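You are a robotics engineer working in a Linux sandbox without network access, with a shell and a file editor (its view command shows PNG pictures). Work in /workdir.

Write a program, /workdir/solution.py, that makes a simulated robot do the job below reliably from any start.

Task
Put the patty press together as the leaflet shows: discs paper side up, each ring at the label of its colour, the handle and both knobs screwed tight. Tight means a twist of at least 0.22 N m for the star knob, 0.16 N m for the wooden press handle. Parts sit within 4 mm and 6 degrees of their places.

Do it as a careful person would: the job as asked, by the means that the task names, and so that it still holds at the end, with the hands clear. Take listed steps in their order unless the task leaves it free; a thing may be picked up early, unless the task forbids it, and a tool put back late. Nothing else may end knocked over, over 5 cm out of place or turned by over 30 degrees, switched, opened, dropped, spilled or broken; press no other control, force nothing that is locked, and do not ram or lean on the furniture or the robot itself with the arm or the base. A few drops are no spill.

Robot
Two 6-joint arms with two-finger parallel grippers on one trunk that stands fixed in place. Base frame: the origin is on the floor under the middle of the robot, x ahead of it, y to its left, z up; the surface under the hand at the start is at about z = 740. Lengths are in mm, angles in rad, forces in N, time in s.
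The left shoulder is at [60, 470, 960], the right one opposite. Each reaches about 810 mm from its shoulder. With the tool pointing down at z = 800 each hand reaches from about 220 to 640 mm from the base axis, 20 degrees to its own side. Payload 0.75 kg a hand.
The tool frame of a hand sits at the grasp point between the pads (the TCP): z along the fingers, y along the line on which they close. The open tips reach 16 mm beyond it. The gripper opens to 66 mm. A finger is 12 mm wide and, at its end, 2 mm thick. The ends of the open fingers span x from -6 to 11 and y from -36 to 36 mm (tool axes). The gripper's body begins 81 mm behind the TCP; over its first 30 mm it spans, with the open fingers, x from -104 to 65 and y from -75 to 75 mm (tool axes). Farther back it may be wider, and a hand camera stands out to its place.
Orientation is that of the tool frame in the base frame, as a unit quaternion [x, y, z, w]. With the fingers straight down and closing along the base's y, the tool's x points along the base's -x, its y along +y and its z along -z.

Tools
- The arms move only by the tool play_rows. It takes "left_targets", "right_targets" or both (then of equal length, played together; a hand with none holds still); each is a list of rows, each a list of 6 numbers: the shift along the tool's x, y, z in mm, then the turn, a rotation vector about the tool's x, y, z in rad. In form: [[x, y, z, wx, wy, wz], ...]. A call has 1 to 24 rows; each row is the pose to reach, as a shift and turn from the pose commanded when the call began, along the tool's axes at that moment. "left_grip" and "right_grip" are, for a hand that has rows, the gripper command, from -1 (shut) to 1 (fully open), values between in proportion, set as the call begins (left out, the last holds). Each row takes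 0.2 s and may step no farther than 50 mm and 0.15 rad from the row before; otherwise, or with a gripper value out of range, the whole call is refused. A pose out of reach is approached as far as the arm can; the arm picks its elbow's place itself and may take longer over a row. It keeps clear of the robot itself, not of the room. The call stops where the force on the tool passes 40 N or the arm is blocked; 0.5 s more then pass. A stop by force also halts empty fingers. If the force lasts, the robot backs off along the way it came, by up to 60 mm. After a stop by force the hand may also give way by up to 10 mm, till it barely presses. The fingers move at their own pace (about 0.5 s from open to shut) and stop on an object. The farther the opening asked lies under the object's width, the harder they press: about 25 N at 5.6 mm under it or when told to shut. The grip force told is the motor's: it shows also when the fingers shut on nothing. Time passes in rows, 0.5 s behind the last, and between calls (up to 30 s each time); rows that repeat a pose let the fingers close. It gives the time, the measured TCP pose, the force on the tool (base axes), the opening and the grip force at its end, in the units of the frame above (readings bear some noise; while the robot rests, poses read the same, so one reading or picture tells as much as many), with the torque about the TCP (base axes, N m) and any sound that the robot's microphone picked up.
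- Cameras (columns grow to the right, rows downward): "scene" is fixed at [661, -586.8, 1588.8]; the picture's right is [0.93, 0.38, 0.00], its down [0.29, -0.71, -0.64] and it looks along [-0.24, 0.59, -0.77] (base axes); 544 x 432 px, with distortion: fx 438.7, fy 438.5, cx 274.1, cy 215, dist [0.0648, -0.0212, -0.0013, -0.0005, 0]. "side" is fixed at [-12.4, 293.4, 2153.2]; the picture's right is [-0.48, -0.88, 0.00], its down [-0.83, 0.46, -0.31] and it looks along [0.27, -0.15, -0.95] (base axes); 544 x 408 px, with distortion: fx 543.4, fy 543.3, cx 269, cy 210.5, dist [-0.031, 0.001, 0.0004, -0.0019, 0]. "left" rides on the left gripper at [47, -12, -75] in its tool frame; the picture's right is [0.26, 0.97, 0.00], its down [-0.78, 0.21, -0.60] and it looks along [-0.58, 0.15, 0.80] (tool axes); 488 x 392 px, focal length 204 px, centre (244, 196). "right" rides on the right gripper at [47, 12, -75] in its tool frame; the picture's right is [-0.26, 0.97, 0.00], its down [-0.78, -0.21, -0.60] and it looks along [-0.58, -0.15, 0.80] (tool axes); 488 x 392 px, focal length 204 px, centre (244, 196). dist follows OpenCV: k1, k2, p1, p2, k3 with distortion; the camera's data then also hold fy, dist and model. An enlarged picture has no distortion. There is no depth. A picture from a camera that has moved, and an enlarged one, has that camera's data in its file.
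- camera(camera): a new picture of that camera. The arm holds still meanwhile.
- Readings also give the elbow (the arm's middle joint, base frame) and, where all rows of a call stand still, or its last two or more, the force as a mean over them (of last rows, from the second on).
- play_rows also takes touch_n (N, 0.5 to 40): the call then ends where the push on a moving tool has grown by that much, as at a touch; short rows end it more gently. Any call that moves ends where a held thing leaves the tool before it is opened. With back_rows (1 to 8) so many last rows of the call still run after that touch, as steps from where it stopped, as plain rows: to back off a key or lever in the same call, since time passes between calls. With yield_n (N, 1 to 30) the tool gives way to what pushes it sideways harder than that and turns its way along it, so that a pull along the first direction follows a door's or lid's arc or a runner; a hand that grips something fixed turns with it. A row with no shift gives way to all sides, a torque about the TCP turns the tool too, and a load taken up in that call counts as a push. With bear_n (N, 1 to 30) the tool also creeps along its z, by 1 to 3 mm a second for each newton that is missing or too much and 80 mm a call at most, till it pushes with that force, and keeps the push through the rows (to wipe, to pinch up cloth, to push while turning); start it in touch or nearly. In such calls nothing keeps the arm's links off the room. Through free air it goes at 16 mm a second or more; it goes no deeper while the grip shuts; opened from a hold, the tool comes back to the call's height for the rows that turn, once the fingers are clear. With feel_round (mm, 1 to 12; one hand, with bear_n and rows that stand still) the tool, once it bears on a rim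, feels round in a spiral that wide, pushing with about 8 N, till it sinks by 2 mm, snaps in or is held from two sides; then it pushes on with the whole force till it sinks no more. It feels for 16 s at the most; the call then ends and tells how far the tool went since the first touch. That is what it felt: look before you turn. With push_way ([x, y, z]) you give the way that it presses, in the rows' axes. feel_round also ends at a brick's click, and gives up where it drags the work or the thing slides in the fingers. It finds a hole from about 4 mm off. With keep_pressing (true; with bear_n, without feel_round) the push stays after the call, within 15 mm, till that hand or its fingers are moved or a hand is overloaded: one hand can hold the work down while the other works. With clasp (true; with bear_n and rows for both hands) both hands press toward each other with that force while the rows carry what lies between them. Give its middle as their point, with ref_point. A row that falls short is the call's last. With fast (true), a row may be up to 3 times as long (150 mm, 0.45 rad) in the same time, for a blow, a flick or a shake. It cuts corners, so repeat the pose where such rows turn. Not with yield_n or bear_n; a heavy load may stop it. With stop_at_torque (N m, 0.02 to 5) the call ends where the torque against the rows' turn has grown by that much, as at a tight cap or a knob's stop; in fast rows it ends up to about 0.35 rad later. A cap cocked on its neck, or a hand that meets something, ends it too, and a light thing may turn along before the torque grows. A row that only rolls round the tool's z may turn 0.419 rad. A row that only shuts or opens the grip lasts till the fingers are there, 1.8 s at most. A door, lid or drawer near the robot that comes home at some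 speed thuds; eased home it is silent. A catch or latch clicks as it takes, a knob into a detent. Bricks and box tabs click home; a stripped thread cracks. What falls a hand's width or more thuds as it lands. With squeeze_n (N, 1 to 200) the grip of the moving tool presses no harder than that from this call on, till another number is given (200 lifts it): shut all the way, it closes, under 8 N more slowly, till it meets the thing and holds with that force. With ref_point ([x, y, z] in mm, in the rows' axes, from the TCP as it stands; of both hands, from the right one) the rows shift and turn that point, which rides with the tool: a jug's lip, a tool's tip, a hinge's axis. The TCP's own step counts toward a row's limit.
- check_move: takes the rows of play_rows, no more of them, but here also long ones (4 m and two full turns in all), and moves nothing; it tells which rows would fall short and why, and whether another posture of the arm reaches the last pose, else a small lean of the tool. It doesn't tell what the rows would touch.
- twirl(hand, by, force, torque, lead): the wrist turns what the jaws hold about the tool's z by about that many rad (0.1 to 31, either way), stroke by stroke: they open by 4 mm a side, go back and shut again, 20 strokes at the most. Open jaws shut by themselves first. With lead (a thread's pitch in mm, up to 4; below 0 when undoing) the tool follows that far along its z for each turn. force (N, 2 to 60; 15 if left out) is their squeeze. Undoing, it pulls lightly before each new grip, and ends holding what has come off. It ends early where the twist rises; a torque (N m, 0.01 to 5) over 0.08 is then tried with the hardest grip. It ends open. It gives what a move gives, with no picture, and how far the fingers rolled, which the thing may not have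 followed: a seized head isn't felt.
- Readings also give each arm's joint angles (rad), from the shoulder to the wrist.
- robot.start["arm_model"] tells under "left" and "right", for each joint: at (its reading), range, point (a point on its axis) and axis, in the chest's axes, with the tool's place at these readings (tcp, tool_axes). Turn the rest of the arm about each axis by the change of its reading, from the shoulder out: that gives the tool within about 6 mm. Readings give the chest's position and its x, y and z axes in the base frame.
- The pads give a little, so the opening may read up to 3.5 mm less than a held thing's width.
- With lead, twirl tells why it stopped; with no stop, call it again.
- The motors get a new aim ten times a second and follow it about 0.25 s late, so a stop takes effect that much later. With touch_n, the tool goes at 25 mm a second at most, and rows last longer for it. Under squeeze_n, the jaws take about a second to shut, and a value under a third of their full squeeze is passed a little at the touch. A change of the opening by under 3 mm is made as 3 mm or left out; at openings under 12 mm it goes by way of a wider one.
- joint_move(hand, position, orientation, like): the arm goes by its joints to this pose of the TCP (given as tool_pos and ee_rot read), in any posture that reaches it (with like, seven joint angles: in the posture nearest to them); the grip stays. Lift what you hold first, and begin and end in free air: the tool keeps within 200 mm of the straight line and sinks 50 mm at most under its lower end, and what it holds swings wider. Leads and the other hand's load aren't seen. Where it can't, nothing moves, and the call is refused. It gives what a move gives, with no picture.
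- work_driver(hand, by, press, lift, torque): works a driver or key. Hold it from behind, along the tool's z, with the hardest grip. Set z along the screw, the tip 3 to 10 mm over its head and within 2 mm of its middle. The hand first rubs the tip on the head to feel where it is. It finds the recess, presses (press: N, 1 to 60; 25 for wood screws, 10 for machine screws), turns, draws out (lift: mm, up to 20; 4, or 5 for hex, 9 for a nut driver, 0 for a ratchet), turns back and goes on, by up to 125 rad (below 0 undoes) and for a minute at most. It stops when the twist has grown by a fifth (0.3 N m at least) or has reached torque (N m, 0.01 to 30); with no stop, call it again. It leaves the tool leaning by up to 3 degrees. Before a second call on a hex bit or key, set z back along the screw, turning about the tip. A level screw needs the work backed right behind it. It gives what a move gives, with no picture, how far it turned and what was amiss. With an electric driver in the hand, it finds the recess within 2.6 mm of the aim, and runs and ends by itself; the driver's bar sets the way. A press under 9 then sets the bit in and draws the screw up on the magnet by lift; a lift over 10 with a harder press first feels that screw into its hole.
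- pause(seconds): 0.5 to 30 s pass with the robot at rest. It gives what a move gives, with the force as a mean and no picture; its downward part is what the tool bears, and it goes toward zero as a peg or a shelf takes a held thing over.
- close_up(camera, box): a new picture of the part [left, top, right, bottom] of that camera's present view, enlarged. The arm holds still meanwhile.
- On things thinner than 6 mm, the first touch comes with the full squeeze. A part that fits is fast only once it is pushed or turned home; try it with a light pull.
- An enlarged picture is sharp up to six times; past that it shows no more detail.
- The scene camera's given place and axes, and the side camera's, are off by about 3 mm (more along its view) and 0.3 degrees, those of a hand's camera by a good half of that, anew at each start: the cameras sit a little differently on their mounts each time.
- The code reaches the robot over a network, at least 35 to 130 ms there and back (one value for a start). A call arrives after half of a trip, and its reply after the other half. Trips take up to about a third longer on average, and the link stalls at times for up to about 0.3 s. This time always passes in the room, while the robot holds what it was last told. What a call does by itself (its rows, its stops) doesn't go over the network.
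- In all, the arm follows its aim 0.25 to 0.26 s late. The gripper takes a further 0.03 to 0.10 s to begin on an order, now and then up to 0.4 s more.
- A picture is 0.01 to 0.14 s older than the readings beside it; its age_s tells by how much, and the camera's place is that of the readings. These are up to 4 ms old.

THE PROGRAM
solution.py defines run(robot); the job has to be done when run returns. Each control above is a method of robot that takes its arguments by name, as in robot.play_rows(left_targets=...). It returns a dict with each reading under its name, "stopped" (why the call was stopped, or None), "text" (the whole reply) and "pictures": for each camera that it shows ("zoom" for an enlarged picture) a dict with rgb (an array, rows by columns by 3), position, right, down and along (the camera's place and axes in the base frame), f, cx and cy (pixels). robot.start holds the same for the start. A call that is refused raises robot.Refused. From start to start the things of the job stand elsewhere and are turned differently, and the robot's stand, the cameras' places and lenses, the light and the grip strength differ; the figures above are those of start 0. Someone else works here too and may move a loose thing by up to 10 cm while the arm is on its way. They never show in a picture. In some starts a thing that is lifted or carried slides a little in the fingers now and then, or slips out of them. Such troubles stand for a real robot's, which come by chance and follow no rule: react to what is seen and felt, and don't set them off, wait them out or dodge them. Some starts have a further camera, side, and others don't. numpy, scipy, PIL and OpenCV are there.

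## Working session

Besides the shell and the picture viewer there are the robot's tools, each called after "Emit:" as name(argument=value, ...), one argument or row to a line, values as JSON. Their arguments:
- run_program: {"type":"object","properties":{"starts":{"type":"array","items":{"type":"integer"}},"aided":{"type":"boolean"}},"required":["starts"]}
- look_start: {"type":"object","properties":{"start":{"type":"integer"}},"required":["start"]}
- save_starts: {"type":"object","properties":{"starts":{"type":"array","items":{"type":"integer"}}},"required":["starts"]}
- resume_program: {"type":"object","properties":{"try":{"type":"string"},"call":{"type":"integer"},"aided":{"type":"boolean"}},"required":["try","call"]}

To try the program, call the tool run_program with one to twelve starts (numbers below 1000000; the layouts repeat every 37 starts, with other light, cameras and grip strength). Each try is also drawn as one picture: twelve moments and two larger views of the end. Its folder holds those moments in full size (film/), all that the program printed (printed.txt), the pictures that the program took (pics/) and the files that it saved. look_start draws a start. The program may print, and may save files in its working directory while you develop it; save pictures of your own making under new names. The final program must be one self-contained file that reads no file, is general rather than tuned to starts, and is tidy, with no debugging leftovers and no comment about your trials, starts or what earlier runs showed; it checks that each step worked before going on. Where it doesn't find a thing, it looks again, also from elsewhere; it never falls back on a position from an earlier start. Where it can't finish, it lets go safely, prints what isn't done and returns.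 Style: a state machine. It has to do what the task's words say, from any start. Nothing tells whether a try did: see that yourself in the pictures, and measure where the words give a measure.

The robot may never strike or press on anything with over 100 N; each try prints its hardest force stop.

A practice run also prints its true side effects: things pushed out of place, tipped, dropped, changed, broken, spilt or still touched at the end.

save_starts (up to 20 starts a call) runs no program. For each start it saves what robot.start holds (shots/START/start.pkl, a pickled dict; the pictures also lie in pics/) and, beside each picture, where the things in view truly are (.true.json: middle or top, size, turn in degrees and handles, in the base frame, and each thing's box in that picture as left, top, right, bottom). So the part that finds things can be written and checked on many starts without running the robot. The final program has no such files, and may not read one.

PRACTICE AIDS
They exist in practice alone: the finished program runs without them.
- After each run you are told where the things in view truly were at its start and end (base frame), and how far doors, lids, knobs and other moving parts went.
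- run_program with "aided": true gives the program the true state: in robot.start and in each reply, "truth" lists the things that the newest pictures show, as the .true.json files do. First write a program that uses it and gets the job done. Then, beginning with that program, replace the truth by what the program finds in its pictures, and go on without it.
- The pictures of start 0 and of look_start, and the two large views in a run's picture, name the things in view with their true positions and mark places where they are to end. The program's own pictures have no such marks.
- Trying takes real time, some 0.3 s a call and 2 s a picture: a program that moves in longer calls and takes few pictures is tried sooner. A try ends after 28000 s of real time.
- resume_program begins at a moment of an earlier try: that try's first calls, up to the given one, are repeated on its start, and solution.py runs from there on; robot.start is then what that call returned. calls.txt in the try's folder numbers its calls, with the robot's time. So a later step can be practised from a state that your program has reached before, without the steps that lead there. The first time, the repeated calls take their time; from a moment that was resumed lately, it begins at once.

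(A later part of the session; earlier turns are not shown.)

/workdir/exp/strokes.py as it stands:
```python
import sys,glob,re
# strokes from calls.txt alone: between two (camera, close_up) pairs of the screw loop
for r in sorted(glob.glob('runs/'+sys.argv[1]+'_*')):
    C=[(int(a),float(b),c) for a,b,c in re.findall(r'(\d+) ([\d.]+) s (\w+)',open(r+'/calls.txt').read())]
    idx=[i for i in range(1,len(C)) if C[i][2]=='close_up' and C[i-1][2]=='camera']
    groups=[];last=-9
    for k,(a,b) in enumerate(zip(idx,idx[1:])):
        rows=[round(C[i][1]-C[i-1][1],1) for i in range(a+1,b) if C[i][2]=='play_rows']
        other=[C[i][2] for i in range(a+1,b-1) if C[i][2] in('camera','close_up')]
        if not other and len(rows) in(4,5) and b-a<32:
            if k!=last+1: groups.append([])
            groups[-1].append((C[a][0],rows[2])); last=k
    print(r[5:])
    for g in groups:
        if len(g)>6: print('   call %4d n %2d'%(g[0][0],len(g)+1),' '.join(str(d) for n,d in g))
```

Emit:
run_program(
  starts=[362,347,348,349,352,354,355,358,364,365,366,367],
)

```text
start 362: the program ran to its end; ended at 2916 s after 2490 calls; force stops 0; side effects: none; picture: runs/045_start362/film.png
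truly, at the start (base frame, mm): patty press base middle [503.0, -79.0, 797.0], turned -80.0 degrees; lifter disc middle [386.0, 184.0, 744.0], turned -19.0 degrees; red mould ring middle [605.0, 282.0, 753.0], turned 92.0 degrees; press follower middle [679.0, 265.0, 758.0], turned 86.0 degrees; lifter disc middle [373.0, 270.0, 744.0], turned 109.0 degrees; yellow mould ring middle [529.0, 154.0, 753.0], turned -61.0 degrees; press follower middle [434.0, 353.0, 758.0], turned -112.0 degrees; lifter disc middle [345.0, 355.0, 744.0], turned -148.0 degrees; green mould ring middle [477.0, 249.0, 753.0], turned -81.0 degrees; press follower middle [759.0, 249.0, 758.0], turned 162.0 degrees; press bar middle [367.0, -37.0, 752.0], turned -97.0 degrees; stop sleeve middle [450.0, -442.0, 763.0], turned -49.0 degrees; press spring middle [642.0, -316.0, 755.0], turned 143.0 degrees; stop sleeve middle [458.0, -288.0, 763.0], turned -59.0 degrees; press spring middle [654.0, -406.0, 755.0], turned -38.0 degrees; star knob middle [395.0, -313.0, 752.0], turned -79.0 degrees
truly, at the end (base frame, mm): patty press base middle [503.0, -79.0, 797.0], turned -80.0 degrees; lifter disc middle [497.0, 0.0, 758.0], turned -23.0 degrees; red mould ring middle [497.0, -1.0, 767.0], turned 62.0 degrees; press follower middle [509.0, -76.0, 781.0], turned 73.0 degrees; lifter disc middle [510.0, -77.0, 758.0], turned -10.0 degrees; yellow mould ring middle [509.0, -77.0, 767.0], turned -104.0 degrees; press follower middle [498.0, -2.0, 781.0], turned 81.0 degrees; lifter disc middle [523.0, -155.0, 758.0], turned 62.0 degrees; green mould ring middle [523.0, -155.0, 767.0], turned 144.0 degrees; press follower middle [523.0, -154.0, 781.0], turned -78.0 degrees; press bar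 middle [510.0, -77.0, 812.0], turned -80.0 degrees; stop sleeve middle [534.0, -213.0, 777.0], turned 10.0 degrees; press spring middle [488.0, 58.0, 827.0], turned 149.0 degrees; stop sleeve middle [488.0, 58.0, 777.0], turned -104.0 degrees; press spring middle [534.0, -212.0, 827.0], turned -39.0 degrees; star knob middle [487.0, 57.0, 854.0], turned 36.0 degrees
The press is put together.

start 347: the program ran to its end; ended at 2757 s after 2441 calls; force stops 0; side effects: none; picture: runs/045_start347/film.png
truly, at the start (base frame, mm): patty press base middle [526.0, -11.0, 797.0], turned -90.0 degrees; lifter disc middle [372.0, 208.0, 744.0], turned -138.0 degrees; red mould ring middle [593.0, 406.0, 753.0], turned -76.0 degrees; press follower middle [587.0, 228.0, 758.0], turned -91.0 degrees; lifter disc middle [393.0, 326.0, 744.0], turned 94.0 degrees; yellow mould ring middle [465.0, 207.0, 753.0], turned -76.0 degrees; press follower middle [680.0, 329.0, 758.0], turned -98.0 degrees; lifter disc middle [362.0, 421.0, 744.0], turned 175.0 degrees; green mould ring middle [491.0, 315.0, 753.0], turned -102.0 degrees; press follower middle [591.0, 308.0, 758.0], turned 81.0 degrees; press bar middle [368.0, -7.0, 752.0], turned -83.0 degrees; stop sleeve middle [583.0, -252.0, 763.0], turned 41.0 degrees; press spring middle [627.0, -290.0, 755.0], turned 83.0 degrees; stop sleeve middle [488.0, -387.0, 763.0], turned -35.0 degrees; press spring middle [522.0, -281.0, 755.0], turned -92.0 degrees; star knob middle [375.0, -209.0, 752.0], turned 43.0 degrees
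truly, at the end (base frame, mm): patty press base middle [525.0, -11.0, 797.0], turned -90.0 degrees; lifter disc middle [533.0, -11.0, 758.0], turned 102.0 degrees; red mould ring middle [533.0, 69.0, 767.0], turned -126.0 degrees; press follower middle [533.0, -12.0, 781.0], turned -31.0 degrees; lifter disc middle [533.0, -89.0, 758.0], turned 50.0 degrees; yellow mould ring middle [533.0, -11.0, 767.0], turned -169.0 degrees; press follower middle [533.0, -88.0, 781.0], turned -128.0 degrees; lifter disc middle [533.0, 68.0, 758.0], turned 10.0 degrees; green mould ring middle [533.0, -88.0, 767.0], turned -132.0 degrees; press follower middle [532.0, 69.0, 781.0], turned -174.0 degrees; press bar middle [533.0, -11.0, 812.0], turned -90.0 degrees; stop sleeve middle [533.0, -148.0, 777.0], turned 72.0 degrees; press spring middle [535.0, -147.0, 827.0], turned 98.0 degrees; stop sleeve middle [533.0, 126.0, 777.0], turned -4.0 degrees; press spring middle [534.0, 126.0, 827.0], turned -25.0 degrees; star knob middle [534.0, -148.0, 854.0], turned 90.0 degrees
The press is put together.

start 348: the program ran to its end; ended at 2571 s after 2058 calls; force stops 0; side effects: none; picture: runs/045_start348/film.png
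truly, at the start (base frame, mm): patty press base middle [479.0, -221.0, 797.0], turned -76.0 degrees; lifter disc middle [372.0, 145.0, 744.0], turned -96.0 degrees; red mould ring middle [446.0, 302.0, 753.0], turned -140.0 degrees; press follower middle [413.0, 63.0, 758.0], turned 77.0 degrees; lifter disc middle [355.0, 215.0, 744.0], turned -90.0 degrees; yellow mould ring middle [500.0, 68.0, 753.0], turned -79.0 degrees; press follower middle [608.0, 316.0, 758.0], turned 105.0 degrees; lifter disc middle [285.0, 239.0, 744.0], turned 165.0 degrees; green mould ring middle [445.0, 215.0, 753.0], turned -90.0 degrees; press follower middle [552.0, 213.0, 758.0], turned -50.0 degrees; press bar middle [327.0, -56.0, 752.0], turned -86.0 degrees; stop sleeve middle [546.0, -487.0, 763.0], turned 109.0 degrees; press spring middle [452.0, -501.0, 755.0], turned -88.0 degrees; stop sleeve middle [497.0, -437.0, 763.0], turned 153.0 degrees; press spring middle [384.0, -457.0, 755.0], turned 161.0 degrees; star knob middle [355.0, -325.0, 752.0], turned 118.0 degrees
truly, at the end (base frame, mm): patty press base middle [477.0, -221.0, 797.0], turned -76.0 degrees; lifter disc middle [465.0, -144.0, 758.0], turned -51.0 degrees; red mould ring middle [465.0, -143.0, 767.0], turned -35.0 degrees; press follower middle [464.0, -143.0, 781.0], turned -177.0 degrees; lifter disc middle [485.0, -220.0, 758.0], turned 15.0 degrees; yellow mould ring middle [485.0, -219.0, 767.0], turned 176.0 degrees; press follower middle [485.0, -219.0, 781.0], turned 30.0 degrees; lifter disc middle [504.0, -295.0, 758.0], turned 180.0 degrees; green mould ring middle [504.0, -295.0, 767.0], turned -120.0 degrees; press follower middle [504.0, -295.0, 781.0], turned 160.0 degrees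; press bar middle [485.0, -219.0, 812.0], turned -76.0 degrees; stop sleeve middle [451.0, -87.0, 777.0], turned -176.0 degrees; press spring middle [450.0, -86.0, 827.0], turned -12.0 degrees; stop sleeve middle [519.0, -351.0, 777.0], turned -162.0 degrees; press spring middle [519.0, -352.0, 827.0], turned 177.0 degrees; star knob middle [451.0, -86.0, 854.0], turned 47.0 degrees
The press is put together.

start 349: the program ran to its end; ended at 2246 s after 1835 calls; force stops 0; side effects: none; picture: runs/045_start349/film.png
truly, at the start (base frame, mm): patty press base middle [396.0, -47.0, 797.0], turned 98.0 degrees; lifter disc middle [351.0, 169.0, 744.0], turned -81.0 degrees; red mould ring middle [529.0, 358.0, 753.0], turned -102.0 degrees; press follower middle [522.0, -63.0, 758.0], turned -103.0 degrees; lifter disc middle [456.0, 271.0, 744.0], turned -166.0 degrees; yellow mould ring middle [514.0, 182.0, 753.0], turned -91.0 degrees; press follower middle [528.0, 100.0, 758.0], turned -102.0 degrees; lifter disc middle [425.0, 363.0, 744.0], turned -157.0 degrees; green mould ring middle [658.0, 259.0, 753.0], turned 97.0 degrees; press follower middle [307.0, 250.0, 758.0], turned -81.0 degrees; press bar middle [293.0, -105.0, 752.0], turned -89.0 degrees; stop sleeve middle [511.0, -213.0, 763.0], turned -166.0 degrees; press spring middle [542.0, -121.0, 755.0], turned -151.0 degrees; stop sleeve middle [355.0, -373.0, 763.0], turned 138.0 degrees; press spring middle [376.0, -424.0, 755.0], turned 39.0 degrees; star knob middle [314.0, -300.0, 752.0], turned 28.0 degrees
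truly, at the end (base frame, mm): patty press base middle [396.0, -47.0, 797.0], turned 98.0 degrees; lifter disc middle [388.0, -47.0, 758.0], turned -36.0 degrees; red mould ring middle [399.0, -125.0, 767.0], turned 108.0 degrees; press follower middle [399.0, -126.0, 781.0], turned 123.0 degrees; lifter disc middle [398.0, -125.0, 758.0], turned 87.0 degrees; yellow mould ring middle [387.0, -47.0, 767.0], turned -136.0 degrees; press follower middle [378.0, 29.0, 781.0], turned 18.0 degrees; lifter disc middle [378.0, 29.0, 758.0], turned -128.0 degrees; green mould ring middle [377.0, 30.0, 767.0], turned 172.0 degrees; press follower middle [387.0, -47.0, 781.0], turned 84.0 degrees; press bar middle [388.0, -49.0, 812.0], turned -82.0 degrees; stop sleeve middle [407.0, -184.0, 777.0], turned -150.0 degrees; press spring middle [369.0, 88.0, 827.0], turned -153.0 degrees; stop sleeve middle [370.0, 89.0, 777.0], turned 92.0 degrees; press spring middle [407.0, -183.0, 827.0], turned 69.0 degrees; star knob middle [370.0, 88.0, 854.0], turned -45.0 degrees
grasp (disc at the yellow label): the disc isn't seen where it should be
The press is put together.

start 352: the program ran to its end; ended at 2306 s after 1972 calls; force stops 0; side effects: none; picture: runs/045_start352/film.png
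truly, at the start (base frame, mm): patty press base middle [450.0, -95.0, 797.0], turned -97.0 degrees; lifter disc middle [301.0, 159.0, 744.0], turned 37.0 degrees; red mould ring middle [531.0, 281.0, 753.0], turned 168.0 degrees; press follower middle [518.0, 123.0, 758.0], turned -13.0 degrees; lifter disc middle [322.0, 244.0, 744.0], turned -94.0 degrees; yellow mould ring middle [400.0, 161.0, 753.0], turned -99.0 degrees; press follower middle [626.0, 213.0, 758.0], turned -4.0 degrees; lifter disc middle [405.0, 351.0, 744.0], turned 113.0 degrees; green mould ring middle [449.0, 269.0, 753.0], turned -96.0 degrees; press follower middle [659.0, 344.0, 758.0], turned 69.0 degrees; press bar middle [340.0, -50.0, 752.0], turned -90.0 degrees; stop sleeve middle [295.0, -268.0, 763.0], turned 148.0 degrees; press spring middle [582.0, -325.0, 755.0], turned 122.0 degrees; stop sleeve middle [309.0, -338.0, 763.0], turned -37.0 degrees; press spring middle [557.0, -231.0, 755.0], turned -9.0 degrees; star knob middle [449.0, -366.0, 752.0], turned -17.0 degrees
truly, at the end (base frame, mm): patty press base middle [449.0, -93.0, 797.0], turned -96.0 degrees; lifter disc middle [465.0, -16.0, 758.0], turned 37.0 degrees; red mould ring middle [465.0, -16.0, 767.0], turned -71.0 degrees; press follower middle [456.0, -95.0, 781.0], turned 48.0 degrees; lifter disc middle [448.0, -172.0, 758.0], turned 116.0 degrees; yellow mould ring middle [456.0, -94.0, 767.0], turned 156.0 degrees; press follower middle [448.0, -173.0, 781.0], turned -123.0 degrees; lifter disc middle [456.0, -94.0, 758.0], turned -172.0 degrees; green mould ring middle [448.0, -172.0, 767.0], turned 86.0 degrees; press follower middle [465.0, -17.0, 781.0], turned 25.0 degrees; press bar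 middle [457.0, -94.0, 812.0], turned -97.0 degrees; stop sleeve middle [472.0, 42.0, 777.0], turned -90.0 degrees; press spring middle [472.0, 43.0, 827.0], turned 111.0 degrees; stop sleeve middle [442.0, -230.0, 777.0], turned -22.0 degrees; press spring middle [442.0, -229.0, 827.0], turned 6.0 degrees; star knob middle [471.0, 42.0, 854.0], turned -65.0 degrees
The press is put together.

start 354: the program ran to its end; ended at 3885 s after 3342 calls; force stops 0; side effects: none; picture: runs/045_start354/film.png
truly, at the start (base frame, mm): patty press base middle [568.0, -100.0, 797.0], turned -84.0 degrees; lifter disc middle [434.0, 25.0, 744.0], turned 156.0 degrees; red mould ring middle [620.0, 301.0, 753.0], turned -89.0 degrees; press follower middle [723.0, 237.0, 758.0], turned -25.0 degrees; lifter disc middle [398.0, 342.0, 744.0], turned -150.0 degrees; yellow mould ring middle [622.0, 181.0, 753.0], turned -107.0 degrees; press follower middle [728.0, 327.0, 758.0], turned -76.0 degrees; lifter disc middle [477.0, 351.0, 744.0], turned -1.0 degrees; green mould ring middle [534.0, 257.0, 753.0], turned -84.0 degrees; press follower middle [452.0, 205.0, 758.0], turned 66.0 degrees; press bar middle [401.0, -289.0, 752.0], turned 94.0 degrees; stop sleeve middle [653.0, -343.0, 763.0], turned 1.0 degrees; press spring middle [650.0, -393.0, 755.0], turned -69.0 degrees; stop sleeve middle [719.0, -439.0, 763.0], turned 58.0 degrees; press spring middle [505.0, -485.0, 755.0], turned 94.0 degrees; star knob middle [517.0, -324.0, 752.0], turned 37.0 degrees
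truly, at the end (base frame, mm): patty press base middle [567.0, -99.0, 797.0], turned -84.0 degrees; lifter disc middle [567.0, -21.0, 758.0], turned 141.0 degrees; red mould ring middle [567.0, -21.0, 767.0], turned -148.0 degrees; press follower middle [582.0, -176.0, 781.0], turned 110.0 degrees; lifter disc middle [582.0, -176.0, 758.0], turned 120.0 degrees; yellow mould ring middle [574.0, -99.0, 767.0], turned -138.0 degrees; press follower middle [574.0, -99.0, 781.0], turned 150.0 degrees; lifter disc middle [575.0, -99.0, 758.0], turned -47.0 degrees; green mould ring middle [582.0, -176.0, 767.0], turned 156.0 degrees; press follower middle [566.0, -21.0, 781.0], turned 82.0 degrees; press bar middle [575.0, -98.0, 812.0], turned -85.0 degrees; stop sleeve middle [588.0, -235.0, 777.0], turned 47.0 degrees; press spring middle [562.0, 37.0, 827.0], turned -100.0 degrees; stop sleeve middle [562.0, 38.0, 777.0], turned 57.0 degrees; press spring middle [588.0, -235.0, 827.0], turned 103.0 degrees; star knob middle [588.0, -235.0, 854.0], turned 27.0 degrees
insert (disc at the red label): the disc has slid too far in the fingers
The press is put together.

start 355: the program ran to its end; ended at 2444 s after 2051 calls; force stops 0; side effects: none; picture: runs/045_start355/film.png
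truly, at the start (base frame, mm): patty press base middle [492.0, -10.0, 797.0], turned -82.0 degrees; lifter disc middle [288.0, 289.0, 744.0], turned -87.0 degrees; red mould ring middle [436.0, 428.0, 753.0], turned -82.0 degrees; press follower middle [520.0, 208.0, 758.0], turned 176.0 degrees; lifter disc middle [367.0, 297.0, 744.0], turned -96.0 degrees; yellow mould ring middle [429.0, 215.0, 753.0], turned -108.0 degrees; press follower middle [623.0, 328.0, 758.0], turned 165.0 degrees; lifter disc middle [356.0, 393.0, 744.0], turned -172.0 degrees; green mould ring middle [445.0, 315.0, 753.0], turned -90.0 degrees; press follower middle [527.0, 352.0, 758.0], turned 150.0 degrees; press bar middle [331.0, -22.0, 752.0], turned 72.0 degrees; stop sleeve middle [291.0, -235.0, 763.0], turned -140.0 degrees; press spring middle [670.0, -367.0, 755.0], turned -130.0 degrees; stop sleeve middle [558.0, -227.0, 763.0], turned 60.0 degrees; press spring middle [476.0, -425.0, 755.0], turned -112.0 degrees; star knob middle [360.0, -233.0, 752.0], turned -153.0 degrees
truly, at the end (base frame, mm): patty press base middle [490.0, -11.0, 797.0], turned -82.0 degrees; lifter disc middle [509.0, -88.0, 758.0], turned 136.0 degrees; red mould ring middle [487.0, 67.0, 767.0], turned 116.0 degrees; press follower middle [499.0, -11.0, 781.0], turned -127.0 degrees; lifter disc middle [498.0, -10.0, 758.0], turned 174.0 degrees; yellow mould ring middle [498.0, -11.0, 767.0], turned -79.0 degrees; press follower middle [507.0, -88.0, 781.0], turned -166.0 degrees; lifter disc middle [487.0, 67.0, 758.0], turned 7.0 degrees; green mould ring middle [508.0, -87.0, 767.0], turned 137.0 degrees; press follower middle [486.0, 68.0, 781.0], turned -61.0 degrees; press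 bar middle [498.0, -11.0, 812.0], turned 98.0 degrees; stop sleeve middle [479.0, 126.0, 777.0], turned -139.0 degrees; press spring middle [517.0, -146.0, 827.0], turned -98.0 degrees; stop sleeve middle [516.0, -146.0, 777.0], turned 75.0 degrees; press spring middle [480.0, 125.0, 827.0], turned -45.0 degrees; star knob middle [479.0, 126.0, 854.0], turned -101.0 degrees
The press is put together.

start 358: the program ran to its end; ended at 2902 s after 2619 calls; force stops 0; side effects: none; picture: runs/045_start358/film.png
truly, at the start (base frame, mm): patty press base middle [541.0, -98.0, 797.0], turned -96.0 degrees; lifter disc middle [368.0, 93.0, 744.0], turned 94.0 degrees; red mould ring middle [559.0, 312.0, 753.0], turned -103.0 degrees; press follower middle [572.0, 119.0, 758.0], turned -163.0 degrees; lifter disc middle [322.0, 204.0, 744.0], turned -155.0 degrees; yellow mould ring middle [470.0, 119.0, 753.0], turned -96.0 degrees; press follower middle [626.0, 221.0, 758.0], turned -86.0 degrees; lifter disc middle [423.0, 228.0, 744.0], turned -89.0 degrees; green mould ring middle [528.0, 224.0, 753.0], turned -85.0 degrees; press follower middle [702.0, 301.0, 758.0], turned -82.0 degrees; press bar middle [422.0, -109.0, 752.0], turned -91.0 degrees; stop sleeve middle [386.0, -319.0, 763.0], turned -100.0 degrees; press spring middle [515.0, -318.0, 755.0], turned -9.0 degrees; stop sleeve middle [621.0, -484.0, 763.0], turned 140.0 degrees; press spring middle [552.0, -311.0, 755.0], turned -105.0 degrees; star knob middle [440.0, -340.0, 752.0], turned 130.0 degrees
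truly, at the end (base frame, mm): patty press base middle [542.0, -98.0, 797.0], turned -97.0 degrees; lifter disc middle [558.0, -21.0, 758.0], turned 64.0 degrees; red mould ring middle [558.0, -21.0, 767.0], turned -118.0 degrees; press follower middle [549.0, -97.0, 781.0], turned -28.0 degrees; lifter disc middle [549.0, -99.0, 758.0], turned -140.0 degrees; yellow mould ring middle [549.0, -98.0, 767.0], turned -50.0 degrees; press follower middle [558.0, -20.0, 781.0], turned -132.0 degrees; lifter disc middle [540.0, -176.0, 758.0], turned -164.0 degrees; green mould ring middle [541.0, -177.0, 767.0], turned 141.0 degrees; press follower middle [541.0, -177.0, 781.0], turned 145.0 degrees; press bar middle [549.0, -99.0, 812.0], turned -97.0 degrees; stop sleeve middle [534.0, -234.0, 777.0], turned -85.0 degrees; press spring middle [565.0, 38.0, 827.0], turned 47.0 degrees; stop sleeve middle [565.0, 38.0, 777.0], turned -98.0 degrees; press spring middle [534.0, -235.0, 827.0], turned -165.0 degrees; star knob middle [534.0, -235.0, 854.0], turned 150.0 degrees
The press is put together.

start 364: the program ran to its end; ended at 2678 s after 2364 calls; force stops 0; side effects: none; picture: runs/045_start364/film.png
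truly, at the start (base frame, mm): patty press base middle [540.0, -29.0, 797.0], turned -79.0 degrees; lifter disc middle [342.0, 189.0, 744.0], turned -152.0 degrees; red mould ring middle [533.0, 421.0, 753.0], turned -101.0 degrees; press follower middle [657.0, 281.0, 758.0], turned -28.0 degrees; lifter disc middle [352.0, 301.0, 744.0], turned -176.0 degrees; yellow mould ring middle [495.0, 225.0, 753.0], turned -90.0 degrees; press follower middle [571.0, 258.0, 758.0], turned 93.0 degrees; lifter disc middle [401.0, 398.0, 744.0], turned -99.0 degrees; green mould ring middle [447.0, 314.0, 753.0], turned 25.0 degrees; press follower middle [652.0, 387.0, 758.0], turned -56.0 degrees; press bar middle [423.0, 42.0, 752.0], turned -88.0 degrees; stop sleeve middle [404.0, -151.0, 763.0], turned -110.0 degrees; press spring middle [323.0, -104.0, 755.0], turned -25.0 degrees; stop sleeve middle [540.0, -431.0, 763.0], turned -52.0 degrees; press spring middle [414.0, -374.0, 755.0], turned -35.0 degrees; star knob middle [447.0, -253.0, 752.0], turned -14.0 degrees
truly, at the end (base frame, mm): patty press base middle [538.0, -29.0, 797.0], turned -79.0 degrees; lifter disc middle [546.0, -28.0, 758.0], turned 104.0 degrees; red mould ring middle [531.0, 49.0, 767.0], turned 170.0 degrees; press follower middle [560.0, -105.0, 781.0], turned -43.0 degrees; lifter disc middle [561.0, -104.0, 758.0], turned 94.0 degrees; yellow mould ring middle [546.0, -29.0, 767.0], turned -166.0 degrees; press follower middle [531.0, 50.0, 781.0], turned 0.0 degrees; lifter disc middle [531.0, 49.0, 758.0], turned 52.0 degrees; green mould ring middle [561.0, -105.0, 767.0], turned -81.0 degrees; press follower middle [546.0, -29.0, 781.0], turned -131.0 degrees; press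 bar middle [546.0, -29.0, 812.0], turned -79.0 degrees; stop sleeve middle [520.0, 107.0, 777.0], turned -124.0 degrees; press spring middle [521.0, 106.0, 827.0], turned 5.0 degrees; stop sleeve middle [571.0, -162.0, 777.0], turned -53.0 degrees; press spring middle [572.0, -162.0, 827.0], turned -79.0 degrees; star knob middle [572.0, -162.0, 854.0], turned 39.0 degrees
The press is put together.

start 365: the program ran to its end; ended at 3104 s after 2744 calls; force stops 0; side effects: none; picture: runs/045_start365/film.png
truly, at the start (base frame, mm): patty press base middle [524.0, -20.0, 797.0], turned -93.0 degrees; lifter disc middle [375.0, 219.0, 744.0], turned 93.0 degrees; red mould ring middle [475.0, 440.0, 753.0], turned 115.0 degrees; press follower middle [741.0, 298.0, 758.0], turned -166.0 degrees; lifter disc middle [404.0, 321.0, 744.0], turned -123.0 degrees; yellow mould ring middle [478.0, 208.0, 753.0], turned -83.0 degrees; press follower middle [582.0, 277.0, 758.0], turned -56.0 degrees; lifter disc middle [373.0, 454.0, 744.0], turned 94.0 degrees; green mould ring middle [491.0, 299.0, 753.0], turned -92.0 degrees; press follower middle [576.0, 397.0, 758.0], turned 139.0 degrees; press bar middle [374.0, -9.0, 752.0], turned -83.0 degrees; stop sleeve middle [574.0, -351.0, 763.0], turned -172.0 degrees; press spring middle [447.0, -255.0, 755.0], turned -74.0 degrees; stop sleeve middle [742.0, -340.0, 763.0], turned -10.0 degrees; press spring middle [620.0, -383.0, 755.0], turned 96.0 degrees; star knob middle [354.0, -332.0, 752.0], turned 46.0 degrees
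truly, at the end (base frame, mm): patty press base middle [524.0, -20.0, 797.0], turned -93.0 degrees; lifter disc middle [536.0, 57.0, 758.0], turned 3.0 degrees; red mould ring middle [536.0, 56.0, 767.0], turned -81.0 degrees; press follower middle [526.0, -98.0, 781.0], turned -166.0 degrees; lifter disc middle [532.0, -21.0, 758.0], turned 147.0 degrees; yellow mould ring middle [532.0, -21.0, 767.0], turned -170.0 degrees; press follower middle [532.0, -20.0, 781.0], turned 3.0 degrees; lifter disc middle [527.0, -99.0, 758.0], turned 11.0 degrees; green mould ring middle [527.0, -98.0, 767.0], turned 178.0 degrees; press follower middle [537.0, 56.0, 781.0], turned 80.0 degrees; press bar middle [531.0, -21.0, 812.0], turned -93.0 degrees; stop sleeve middle [540.0, 116.0, 777.0], turned -141.0 degrees; press spring middle [540.0, 115.0, 827.0], turned 5.0 degrees; stop sleeve middle [524.0, -157.0, 777.0], turned 51.0 degrees; press spring middle [523.0, -157.0, 827.0], turned 127.0 degrees; star knob middle [524.0, -157.0, 854.0], turned -20.0 degrees
carry (bar): stopped in row 3 (right hand): the held thing left the tool; the commanded pose is now the measured one
The press is put together.

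start 366: the program ran to its end; ended at 1182 s after 918 calls; force stops 0; side effects: none; picture: runs/045_start366/film.png
truly, at the start (base frame, mm): patty press base middle [537.0, 3.0, 797.0], turned -77.0 degrees; lifter disc middle [351.0, 211.0, 744.0], turned 11.0 degrees; red mould ring middle [529.0, 454.0, 753.0], turned 12.0 degrees; press follower middle [582.0, 282.0, 758.0], turned 106.0 degrees; lifter disc middle [375.0, 287.0, 744.0], turned 104.0 degrees; yellow mould ring middle [456.0, 230.0, 753.0], turned -92.0 degrees; press follower middle [711.0, 350.0, 758.0], turned 83.0 degrees; lifter disc middle [384.0, 407.0, 744.0], turned -25.0 degrees; green mould ring middle [476.0, 330.0, 753.0], turned 24.0 degrees; press follower middle [628.0, 390.0, 758.0], turned 119.0 degrees; press bar middle [394.0, 3.0, 752.0], turned -91.0 degrees; stop sleeve middle [667.0, -267.0, 763.0], turned -69.0 degrees; press spring middle [620.0, -282.0, 755.0], turned -80.0 degrees; stop sleeve middle [344.0, -208.0, 763.0], turned -157.0 degrees; press spring middle [345.0, -138.0, 755.0], turned -66.0 degrees; star knob middle [401.0, -194.0, 752.0], turned -123.0 degrees
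truly, at the end (base frame, mm): patty press base middle [537.0, 3.0, 797.0], turned -77.0 degrees; lifter disc middle [528.0, 81.0, 758.0], turned -94.0 degrees; red mould ring middle [527.0, 81.0, 767.0], turned -93.0 degrees; press follower middle [527.0, 82.0, 781.0], turned -166.0 degrees; lifter disc middle [545.0, 6.0, 758.0], turned 164.0 degrees; yellow mould ring middle [546.0, 6.0, 767.0], turned -47.0 degrees; press follower middle [541.0, -65.0, 798.0], turned 45.0 degrees; lifter disc middle [561.0, -71.0, 758.0], turned -25.0 degrees; green mould ring middle [561.0, -72.0, 767.0], turned 9.0 degrees; press follower middle [546.0, 6.0, 781.0], turned 44.0 degrees; press bar middle [394.0, 3.0, 752.0], turned -91.0 degrees; stop sleeve middle [667.0, -267.0, 763.0], turned -69.0 degrees; press spring middle [620.0, -282.0, 755.0], turned -80.0 degrees; stop sleeve middle [344.0, -208.0, 763.0], turned -157.0 degrees; press spring middle [345.0, -138.0, 755.0], turned -66.0 degrees; star knob middle [401.0, -194.0, 752.0], turned -123.0 degrees
carry (follower at the green label): stopped in row 8 (right hand): the held thing left the tool; the commanded pose is now the measured one
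Not done: follower at the green label, sleeve on the red side's post, sleeve on the green side's post, bar, handle, spring on the red side's post, spring on the green side's post, knob on the red side's post, knob on the green side's post

start 367: the program ran to its end; ended at 2754 s after 2334 calls; force stops 0; side effects: none; picture: runs/045_start367/film.png
truly, at the start (base frame, mm): patty press base middle [532.0, 61.0, 797.0], turned -90.0 degrees; lifter disc middle [428.0, 251.0, 744.0], turned -47.0 degrees; red mould ring middle [538.0, 466.0, 753.0], turned -84.0 degrees; press follower middle [775.0, 391.0, 758.0], turned -171.0 degrees; lifter disc middle [450.0, 357.0, 744.0], turned 66.0 degrees; yellow mould ring middle [568.0, 275.0, 753.0], turned -86.0 degrees; press follower middle [671.0, 341.0, 758.0], turned -95.0 degrees; lifter disc middle [413.0, 443.0, 744.0], turned -106.0 degrees; green mould ring middle [592.0, 371.0, 753.0], turned -103.0 degrees; press follower middle [643.0, 455.0, 758.0], turned 68.0 degrees; press bar middle [447.0, 41.0, 752.0], turned -92.0 degrees; stop sleeve middle [387.0, -98.0, 763.0], turned 172.0 degrees; press spring middle [620.0, 171.0, 755.0], turned 48.0 degrees; stop sleeve middle [547.0, -144.0, 763.0], turned -173.0 degrees; press spring middle [592.0, -390.0, 755.0], turned 110.0 degrees; star knob middle [415.0, -199.0, 752.0], turned -83.0 degrees
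truly, at the end (base frame, mm): patty press base middle [532.0, 60.0, 797.0], turned -90.0 degrees; lifter disc middle [539.0, 60.0, 758.0], turned -2.0 degrees; red mould ring middle [540.0, 138.0, 767.0], turned -9.0 degrees; press follower middle [540.0, -17.0, 781.0], turned -171.0 degrees; lifter disc middle [539.0, 138.0, 758.0], turned 53.0 degrees; yellow mould ring middle [538.0, 61.0, 767.0], turned -73.0 degrees; press follower middle [538.0, 61.0, 781.0], turned -140.0 degrees; lifter disc middle [539.0, -18.0, 758.0], turned 89.0 degrees; green mould ring middle [540.0, -18.0, 767.0], turned -178.0 degrees; press follower middle [539.0, 137.0, 781.0], turned 68.0 degrees; press bar middle [539.0, 60.0, 812.0], turned -90.0 degrees; stop sleeve middle [539.0, 197.0, 777.0], turned 149.0 degrees; press spring middle [539.0, -77.0, 827.0], turned 109.0 degrees; stop sleeve middle [539.0, -78.0, 777.0], turned 177.0 degrees; press spring middle [541.0, 197.0, 827.0], turned 171.0 degrees; star knob middle [540.0, 197.0, 854.0], turned -15.0 degrees
The press is put together.
```

```bash
cd /workdir; cp solution.py tmp/solution_045.py; rm -rf tmp/src_045; cp -r src tmp/src_045; python3 exp/ends.py 045; cp tmp/m.png tmp/m1.png; python3 exp/ends2.py 045; cp tmp/m.png tmp/m2.png; python3 exp/strokes.py 045; ls runs/045_start366/pics | grep png | sort -n | tail -60 | tr '\n' ' '; sed -n 200,361p src/h_world.py
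```

```text
045_start347
   call 1140 n 24 3.2 3.2 3.2 3.1 3.2 3.1 3.1 3.2 3.2 3.2 3.2 3.2 3.2 3.1 7.7 5.4 5.5 5.4 7.4 9.7 9.0 1.3 1.5
   call 1799 n 20 4.6 5.2 4.8 5.3 4.7 5.2 4.6 5.2 4.8 5.0 4.7 4.5 4.8 4.6 4.8 5.2 5.8 5.3 1.1
   call 2153 n 21 5.0 4.5 4.8 4.7 4.8 4.8 4.6 4.7 4.8 5.2 5.0 4.8 4.8 4.8 4.5 5.4 5.4 5.5 5.8 1.0
045_start348
   call 1279 n 10 1.6 5.5 5.5 5.5 5.5 5.5 5.5 5.9 1.3
045_start349
   call 1005 n 10 1.6 5.4 5.4 5.4 5.4 5.4 5.4 4.2 1.3
   call 1728 n  8 1.6 5.4 6.2 5.4 5.4 3.3 1.2
045_start352
   call 1044 n 14 0.8 5.4 5.4 5.4 5.3 5.4 5.4 5.4 5.4 5.4 5.8 8.0 1.1
   call 1440 n 21 4.5 4.8 4.7 4.9 5.0 4.8 4.6 4.8 4.7 4.6 4.6 4.6 4.7 4.8 4.6 5.4 5.3 5.4 6.0 1.4
045_start354
   call 1589 n 21 3.8 3.9 4.2 3.9 3.9 4.3 3.8 5.1 4.3 3.9 4.3 5.4 6.6 8.2 5.8 5.4 7.9 1.8 9.9 2.2
   call 2205 n 38 3.2 2.9 2.9 2.9 2.8 2.8 3.3 2.9 2.8 3.0 2.9 2.9 2.9 2.8 2.8 2.8 3.0 2.9 2.9 2.8 2.8 2.8 2.8 2.9 2.9 2.8 2.8 2.8 2.8 2.8 2.9 2.9 2.8 2.9 5.9 2.9 1.3
   call 2813 n 37 3.0 2.9 2.9 2.9 2.9 2.8 2.9 2.9 2.9 2.9 2.9 2.9 2.8 2.9 2.9 2.9 2.9 2.9 2.9 2.8 2.9 2.9 2.8 2.8 2.8 2.9 2.8 2.8 2.9 2.9 5.1 5.0 5.3 7.0 1.5 1.2
045_start355
   call 1049 n 20 4.2 3.8 4.9 4.2 5.4 3.8 4.1 3.8 3.8 3.8 4.1 4.2 4.2 6.6 5.3 9.8 10.6 4.1 3.6
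   call 1708 n 10 1.6 5.4 5.4 5.4 5.4 5.5 5.4 3.4 1.2
045_start358
   call 1331 n 17 5.1 4.6 4.3 4.6 4.6 4.6 4.6 4.6 4.2 4.6 5.8 5.8 5.8 5.3 7.7 3.1
   call 1816 n 37 2.9 2.8 2.7 2.8 2.8 2.8 3.2 2.8 2.9 2.8 2.8 2.7 2.8 2.8 2.8 2.7 2.8 3.2 2.8 2.8 2.8 3.2 2.8 2.8 2.7 2.8 2.8 2.8 2.7 2.8 2.7 2.8 2.8 5.0 4.4 4.0
045_start362
   call 1260 n 16 4.8 4.8 4.8 4.9 4.8 4.8 4.9 4.9 5.4 5.4 6.2 5.8 5.4 5.4 1.3
   call 1689 n 37 2.8 2.8 2.8 2.9 2.8 2.8 2.9 2.8 2.8 2.8 2.8 2.9 2.8 2.8 2.9 2.8 2.8 2.8 2.9 2.8 2.8 2.8 2.8 2.8 2.8 2.8 2.8 2.8 2.8 2.9 2.8 2.8 5.2 5.2 4.8 1.8
045_start364
   call 1176 n 22 5.2 4.8 4.0 4.0 5.2 4.0 4.0 3.9 4.0 3.2 5.2 4.8 4.0 5.4 3.2 4.8 5.4 5.5 10.2 1.9 2.0
   call 1752 n 20 4.8 4.8 5.2 4.6 5.0 4.8 4.8 5.5 4.7 4.8 5.0 5.5 4.8 5.6 4.8 4.7 5.4 5.3 1.7
   call 2099 n 20 4.8 4.8 4.8 4.6 4.6 4.6 4.8 4.6 4.6 4.5 4.6 4.6 4.5 4.6 4.8 4.6 5.4 5.5 1.2
045_start365
   call 1248 n 22 3.2 3.1 3.2 3.6 3.2 3.2 3.1 3.2 3.2 3.2 3.6 3.2 3.2 6.2 5.8 7.0 5.8 5.4 9.0 3.8 3.4
   call 1865 n 37 2.8 2.8 2.9 2.8 2.8 2.8 2.8 2.8 2.8 2.8 2.8 2.8 2.8 2.7 2.8 2.8 2.8 3.0 2.8 2.8 2.7 2.8 2.8 2.8 2.8 2.8 2.8 3.0 3.0 2.8 2.8 5.0 5.0 6.2 1.3 1.0
   call 2446 n 22 4.9 4.8 4.8 4.8 4.8 4.8 4.8 5.0 4.6 4.8 4.8 4.8 4.6 4.6 5.4 5.4 5.4 5.4 5.4 3.6 1.7
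045_start366
045_start367
   call  936 n 19 3.8 3.8 3.9 4.3 3.8 3.8 4.0 3.8 3.8 3.8 3.9 3.8 3.8 3.8 5.5 7.4 4.4 7.0
   call 1596 n 10 1.6 5.4 5.5 5.5 5.4 5.4 5.4 4.8 1.2
   call 1794 n 37 2.8 2.8 2.8 2.8 2.8 2.8 2.8 2.9 2.9 2.8 2.8 2.8 2.9 2.8 2.8 2.9 2.8 2.8 2.8 2.8 2.8 2.9 2.8 2.8 2.8 2.8 2.8 5.0 5.2 5.0 5.2 5.2 5.4 7.0 1.2 1.1
701_left.png 709_zoom.png 710_left.png 729_left.png 730_zoom.png 735_left.png 736_zoom.png 740_left.png 748_zoom.png 763_zoom.png 768_zoom.png 769_left.png 776_zoom.png 803_right.png 809_zoom.png 824_zoom.png 835_right.png 839_right.png 840_zoom.png 841_right.png 844_right.png 845_zoom.png 846_right.png 847_zoom.png 855_left.png 856_zoom.png 857_left.png 864_right.png 865_zoom.png 868_right.png 872_right.png 875_right.png 878_right.png 881_right.png 884_right.png 887_right.png 893_left.png 898_left.png 901_left.png 904_left.png 907_left.png 910_left.png 915_left.png 918_left.png 921_left.png 925_left.png 928_left.png 932_left.png 936_left.png 939_left.png 942_left.png 945_left.png 952_right.png 955_right.png 958_right.png 961_right.png 964_right.png 967_right.png 972_right.png 975_right.png 
    def later_room(self, kind):
        """The room as it will be at the last step for a kind of part, without the loose parts."""
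        last = max(k for k, slot in enumerate(self.slots) if slot.kind is kind)
        return self.room_of([(slot.kind, self.place_of(slot)) for slot in self.slots[:last]])

    def find_base(self, hand, picture):
        """Looks for the base all over a wide picture; True if it is found."""
        fits, back, yaws = [], inv(self.calibration.base), np.arange(0, 360, 4) * DEG
        for guess in guesses(picture, BASE.shape, pose((0, 0, TABLE + PLATE)), yaws, TABLE + PLATE, 8, 2.2, 0.15):
            for T in (guess, guess @ upright((0, -16, 0), math.pi)):
                others = [(shape, T @ back @ place, margin) for shape, place, margin in self.occluders()]
                prior = self.calibration.expect(hand, T, scatter(8, 0.2, 0.001, 0.06))
                fits.append(refine([picture], BASE.shape, prior, None, others, 10))
        best = max(fits, key=lambda fit: fit.support * fit.count, default=None)
        if best is None or best.support < 0.72 or best.count < 100:
            return False
        self.calibration.put_base(best.T, 10, 0.05)
        self.has_base = True
        return self.track_base(hand, [picture]) is Sight.SEEN

    def track_base(self, hand, pictures, others=()):
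        """Corrects the calibration by the base, if the pictures show it near where it is expected."""
        prior = self.calibration.expect(hand, self.calibration.base, scatter(0.01, 0.2, 0.001, 0.0001), True)
        others, camera = self.occluders() + list(others), pictures[0].place
        if np.trace(prior.spread[3:, 3:]) > 0.03 ** 2:
            starts = [turned(prior.T, roll * DEG * camera[:3, 2], camera[:3, 3]) for roll in (-6, -3, 0, 3, 6)]
            fit, least = search(pictures, BASE.shape, prior, others, 30, starts=starts), 50
        else:
            fit = search(pictures, BASE.shape, prior, others, 10)
            least = 8 if apart(prior.T, fit.T)[0] < 2.5 else 20
        if fit.support < (0.7 if fit.count > 80 else 0.88) or fit.count < least:
            return Sight.MISSED if fit.count > 100 * fit.support else Sight.HIDDEN
        self.calibration.learn(hand, prior, fit, True)
        for picture in pictures:
            hand.placed(picture)
        return Sight.SEEN

    def base_in_view(self, hand, tool, load):
        """How many of the base's edge points the camera would see from a pose of the tool."""
        picture = hand.picture(BLANK)
        picture.place = tool @ hand.mount
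        return Outline(picture, BASE.shape, self.calibration.base, self.occluders() + load).weight.sum()

    def track_stud(self, hand, pictures, others):
        """Measures where the bar holds its stud, for the handle."""
        bar, handle = (slot for slot in self.slots if slot.kind in (BAR, HANDLE))
        prior = self.calibration.expect(hand, self.place_of(bar), scatter(0.7, 0.3, 0.003, 0.005), True)
        fit = search(pictures, BAR.shape, prior, self.occluders(bar) + others, 5)
        if fit.score > BAR.sure and fit.count > 40:
            T = self.calibration.learn(hand, prior, fit, True)
            bar.aside = handle.aside = np.clip(apply(inv(self.calibration.base), T[:3, 3])[:2], -2, 2)

    def find_on_press(self, hand, slot):
        """The pose of a slot's part, if an enlarged picture shows it in or near its place."""
        kind, others = slot.kind, self.occluders(slot)
        heights = np.linspace(slot.seat, slot.entry, 2 + int(slot.entry - slot.seat) // 14)
        places = [self.place_of(slot, height) for height in heights]
        picture = hand.placed(hand.look_at(np.vstack([apply(inv(hand.T) @ T, kind.skin) for T in places]), 45))
        tilts = np.array([(0, 0, 0), (1, 0, 0), (-1, 0, 0), (0, 1, 0), (0, -1, 0)]) * (0.06 if kind is BAR else 0.2)
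        askew = sweep(picture, kind.shape, [T @ pose(R=rot(tilt)) for T in places for tilt in tilts],
                      40 * picture.f / WIDE_F, others, 8)
        best, beat = None, kind.sure
        for starts, spread, reach, doubt in ((places, scatter(1.5, 3, 0.02, 0.3), 6, 0.0),
                                             (askew, scatter(4, 6, 0.15, 0.3), 4, 0.08)):
            for T in starts:
                fit = search([picture], kind.shape, Fit(T, spread), others, reach, kind.yaws)
                tinted = kind.may_show(colours_at(picture, kind.skin, kind.shape, fit.T, others)).mean()
                if fit.score - doubt > beat and fit.count > 25 and fit.shown > 0.35 and tinted > 0.26:
                    best, beat = fit.T, fit.score - doubt
        return best

    def height_in(self, slot, T):
        """The height at which a part at T sits in a slot; None if it doesn't."""
        off = inv(self.place_of(slot)) @ T
        highest = slot.entry - slot.seat - 1 if slot.twist else 3.2
        if norm(off[:2, 3]) > 3.2 or off[2, 3] > highest or off[2, 2] < math.cos(5.5 * DEG):
            return None
        return slot.seat + max(0.0, off[2, 3]) * (slot.twist > 0)

    def mask(self, picture):
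        """Masks the press and the leaflet."""
        base = self.calibration.base
        picture.cover(apply(base, BASE.skin[BASE.skin[:, 2] <= 0]))
        for sign in (-1, 1):
            picture.cover(apply(base, [(sign * POST_X + x, y, z) for x in (-6, 6) for y in (-6, 6) for z in (0, POST_TOP)]))
        for kind, T in self.assembled():
            picture.cover(apply(T, kind.skin))
        if self.leaflet.T is not None:
            picture.cover(apply(self.leaflet.T, Leaflet.SHAPE.edges(None)[:, :3]))

    def may_be(self, thing):
        """Whether there is room on the table for a part where it seems to be."""
        return not self.leaflet.covers(thing.middle) and (not thing.fallen or self.ground.depth(thing.middle) > 4)

    def scan(self, hand, picture, fallen=False):
        """Brings the list of loose parts up to date with a wide picture that the hand has just taken."""
        self.mask(picture)
        self.things = [thing for thing in self.things if not is_gone(picture, thing) and self.may_be(thing)]
        seen, met = list(filter(self.may_be, sightings(picture, dict.fromkeys(self.wanted()), fallen))), []
        for new in seen:
            if any(new.overlaps(thing) for thing in met):
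                continue
            met.append(new)
            if self.twin_of(new) is None:
                rivals = [rival for rival in self.things + seen if rival.home is None and rival.overlaps(new)]
                new = confirmed(hand, new, rivals)
            if new is None:
                continue
            known = self.twin_of(new)
            if known is None:
                self.things = [thing for thing in self.things if not thing.overlaps(new)] + [new]
            elif new.merit > 0.8 * known.merit:
                known.T, known.merit = resting(Thing(new.kind, new.like(known))), new.merit

    def twin_of(self, new):
        """The known part that a sighting is taken for, if there is no doubt."""
        known = [thing for thing in self.things if thing.overlaps(new)]
        return known[0] if len(known) == 1 and new.like(known[0]) is not None else None


def is_gone(picture, thing):
    """Whether a picture has the bare table where a part was."""
    if picture.shows(picture.project(apply(thing.T, thing.kind.skin))).mean() < 0.35:
        return False
    colours = colours_at(picture, thing.kind.skin, thing.kind.shape, thing.T)
    return (is_table(colours, 1.0) & ~thing.kind.may_show(colours)).mean() > 0.8


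def is_taken(picture, kind, T):
    """Whether a picture has something else than the table where a part is to rest."""
    pixels = picture.project(apply(T, kind.skin) * (1, 1, 0) + TABLE * UP)
    pixels = pixels[picture.shows(pixels)]
    return len(pixels) > 30 and is_table(colours_in(picture, pixels[None]), 1.0).mean() < 0.8


def confirmed(hand, thing, rivals):
    """The one of some overlapping sightings that an enlarged picture bears out, if any."""
    picture, found = hand.look_closely(thing.kind, thing.T), []
    for rival in rivals[:5]:
        kind, sure = rival.kind, rival.kind.sure + 0.08 * rival.fallen
        for turn in range(-45, 46, 15) if rival.fallen and kind is SPRING else [0]:
            prior = Fit(turned(rival.T, turn * DEG * UP, rival.middle), scatter(4, 3, 0.015, 0.15))
            fit = search([picture], kind.shape, prior, (), 4, kind.yaws)
            if fit.score >= sure:
                found.append((fit.score * fit.shown ** 0.5 / sure, Thing(kind, resting(Thing(kind, fit.T)), rival.merit)))
    return max(found, key=lambda pair: pair[0])[1] if found else None


def between_pads(kind, held, slide=1.2, swing=0.03):
    """What is known of a held part's pose in tool axes: the pads keep it in their middle."""
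    M, spread = lever(-kind.grip * held[:3, 2]), [slide, 0.15 if kind is BAR else 0.6, slide, 0.03, swing, 0.03]
    return Fit(shifted(held, -apply(held, kind.grip * UP)[1] * EY), M @ np.diag(np.square(spread)) @ M.T)


def find_slid(picture, kind, held, others):
    """The best fit of a part that may have slid and swung between the pads; all in tool axes."""
    swung = [turned(held, angle * DEG * EY, np.array([2.0, 0, 9])) for angle in range(-40, 41, 8)]
    starts = [shifted(T, depth * UP) for T in swung for depth in (-5, 0, 6)]
    fits = [refine([picture], kind.shape, between_pads(kind, T, 4, 0.12), T, others, 10)
            for T in sweep(picture, kind.shape, starts, 18 * picture.f / WIDE_F, others, 6)]
    return max(fits, key=lambda fit: fit.count, default=between_pads(kind, held))
```

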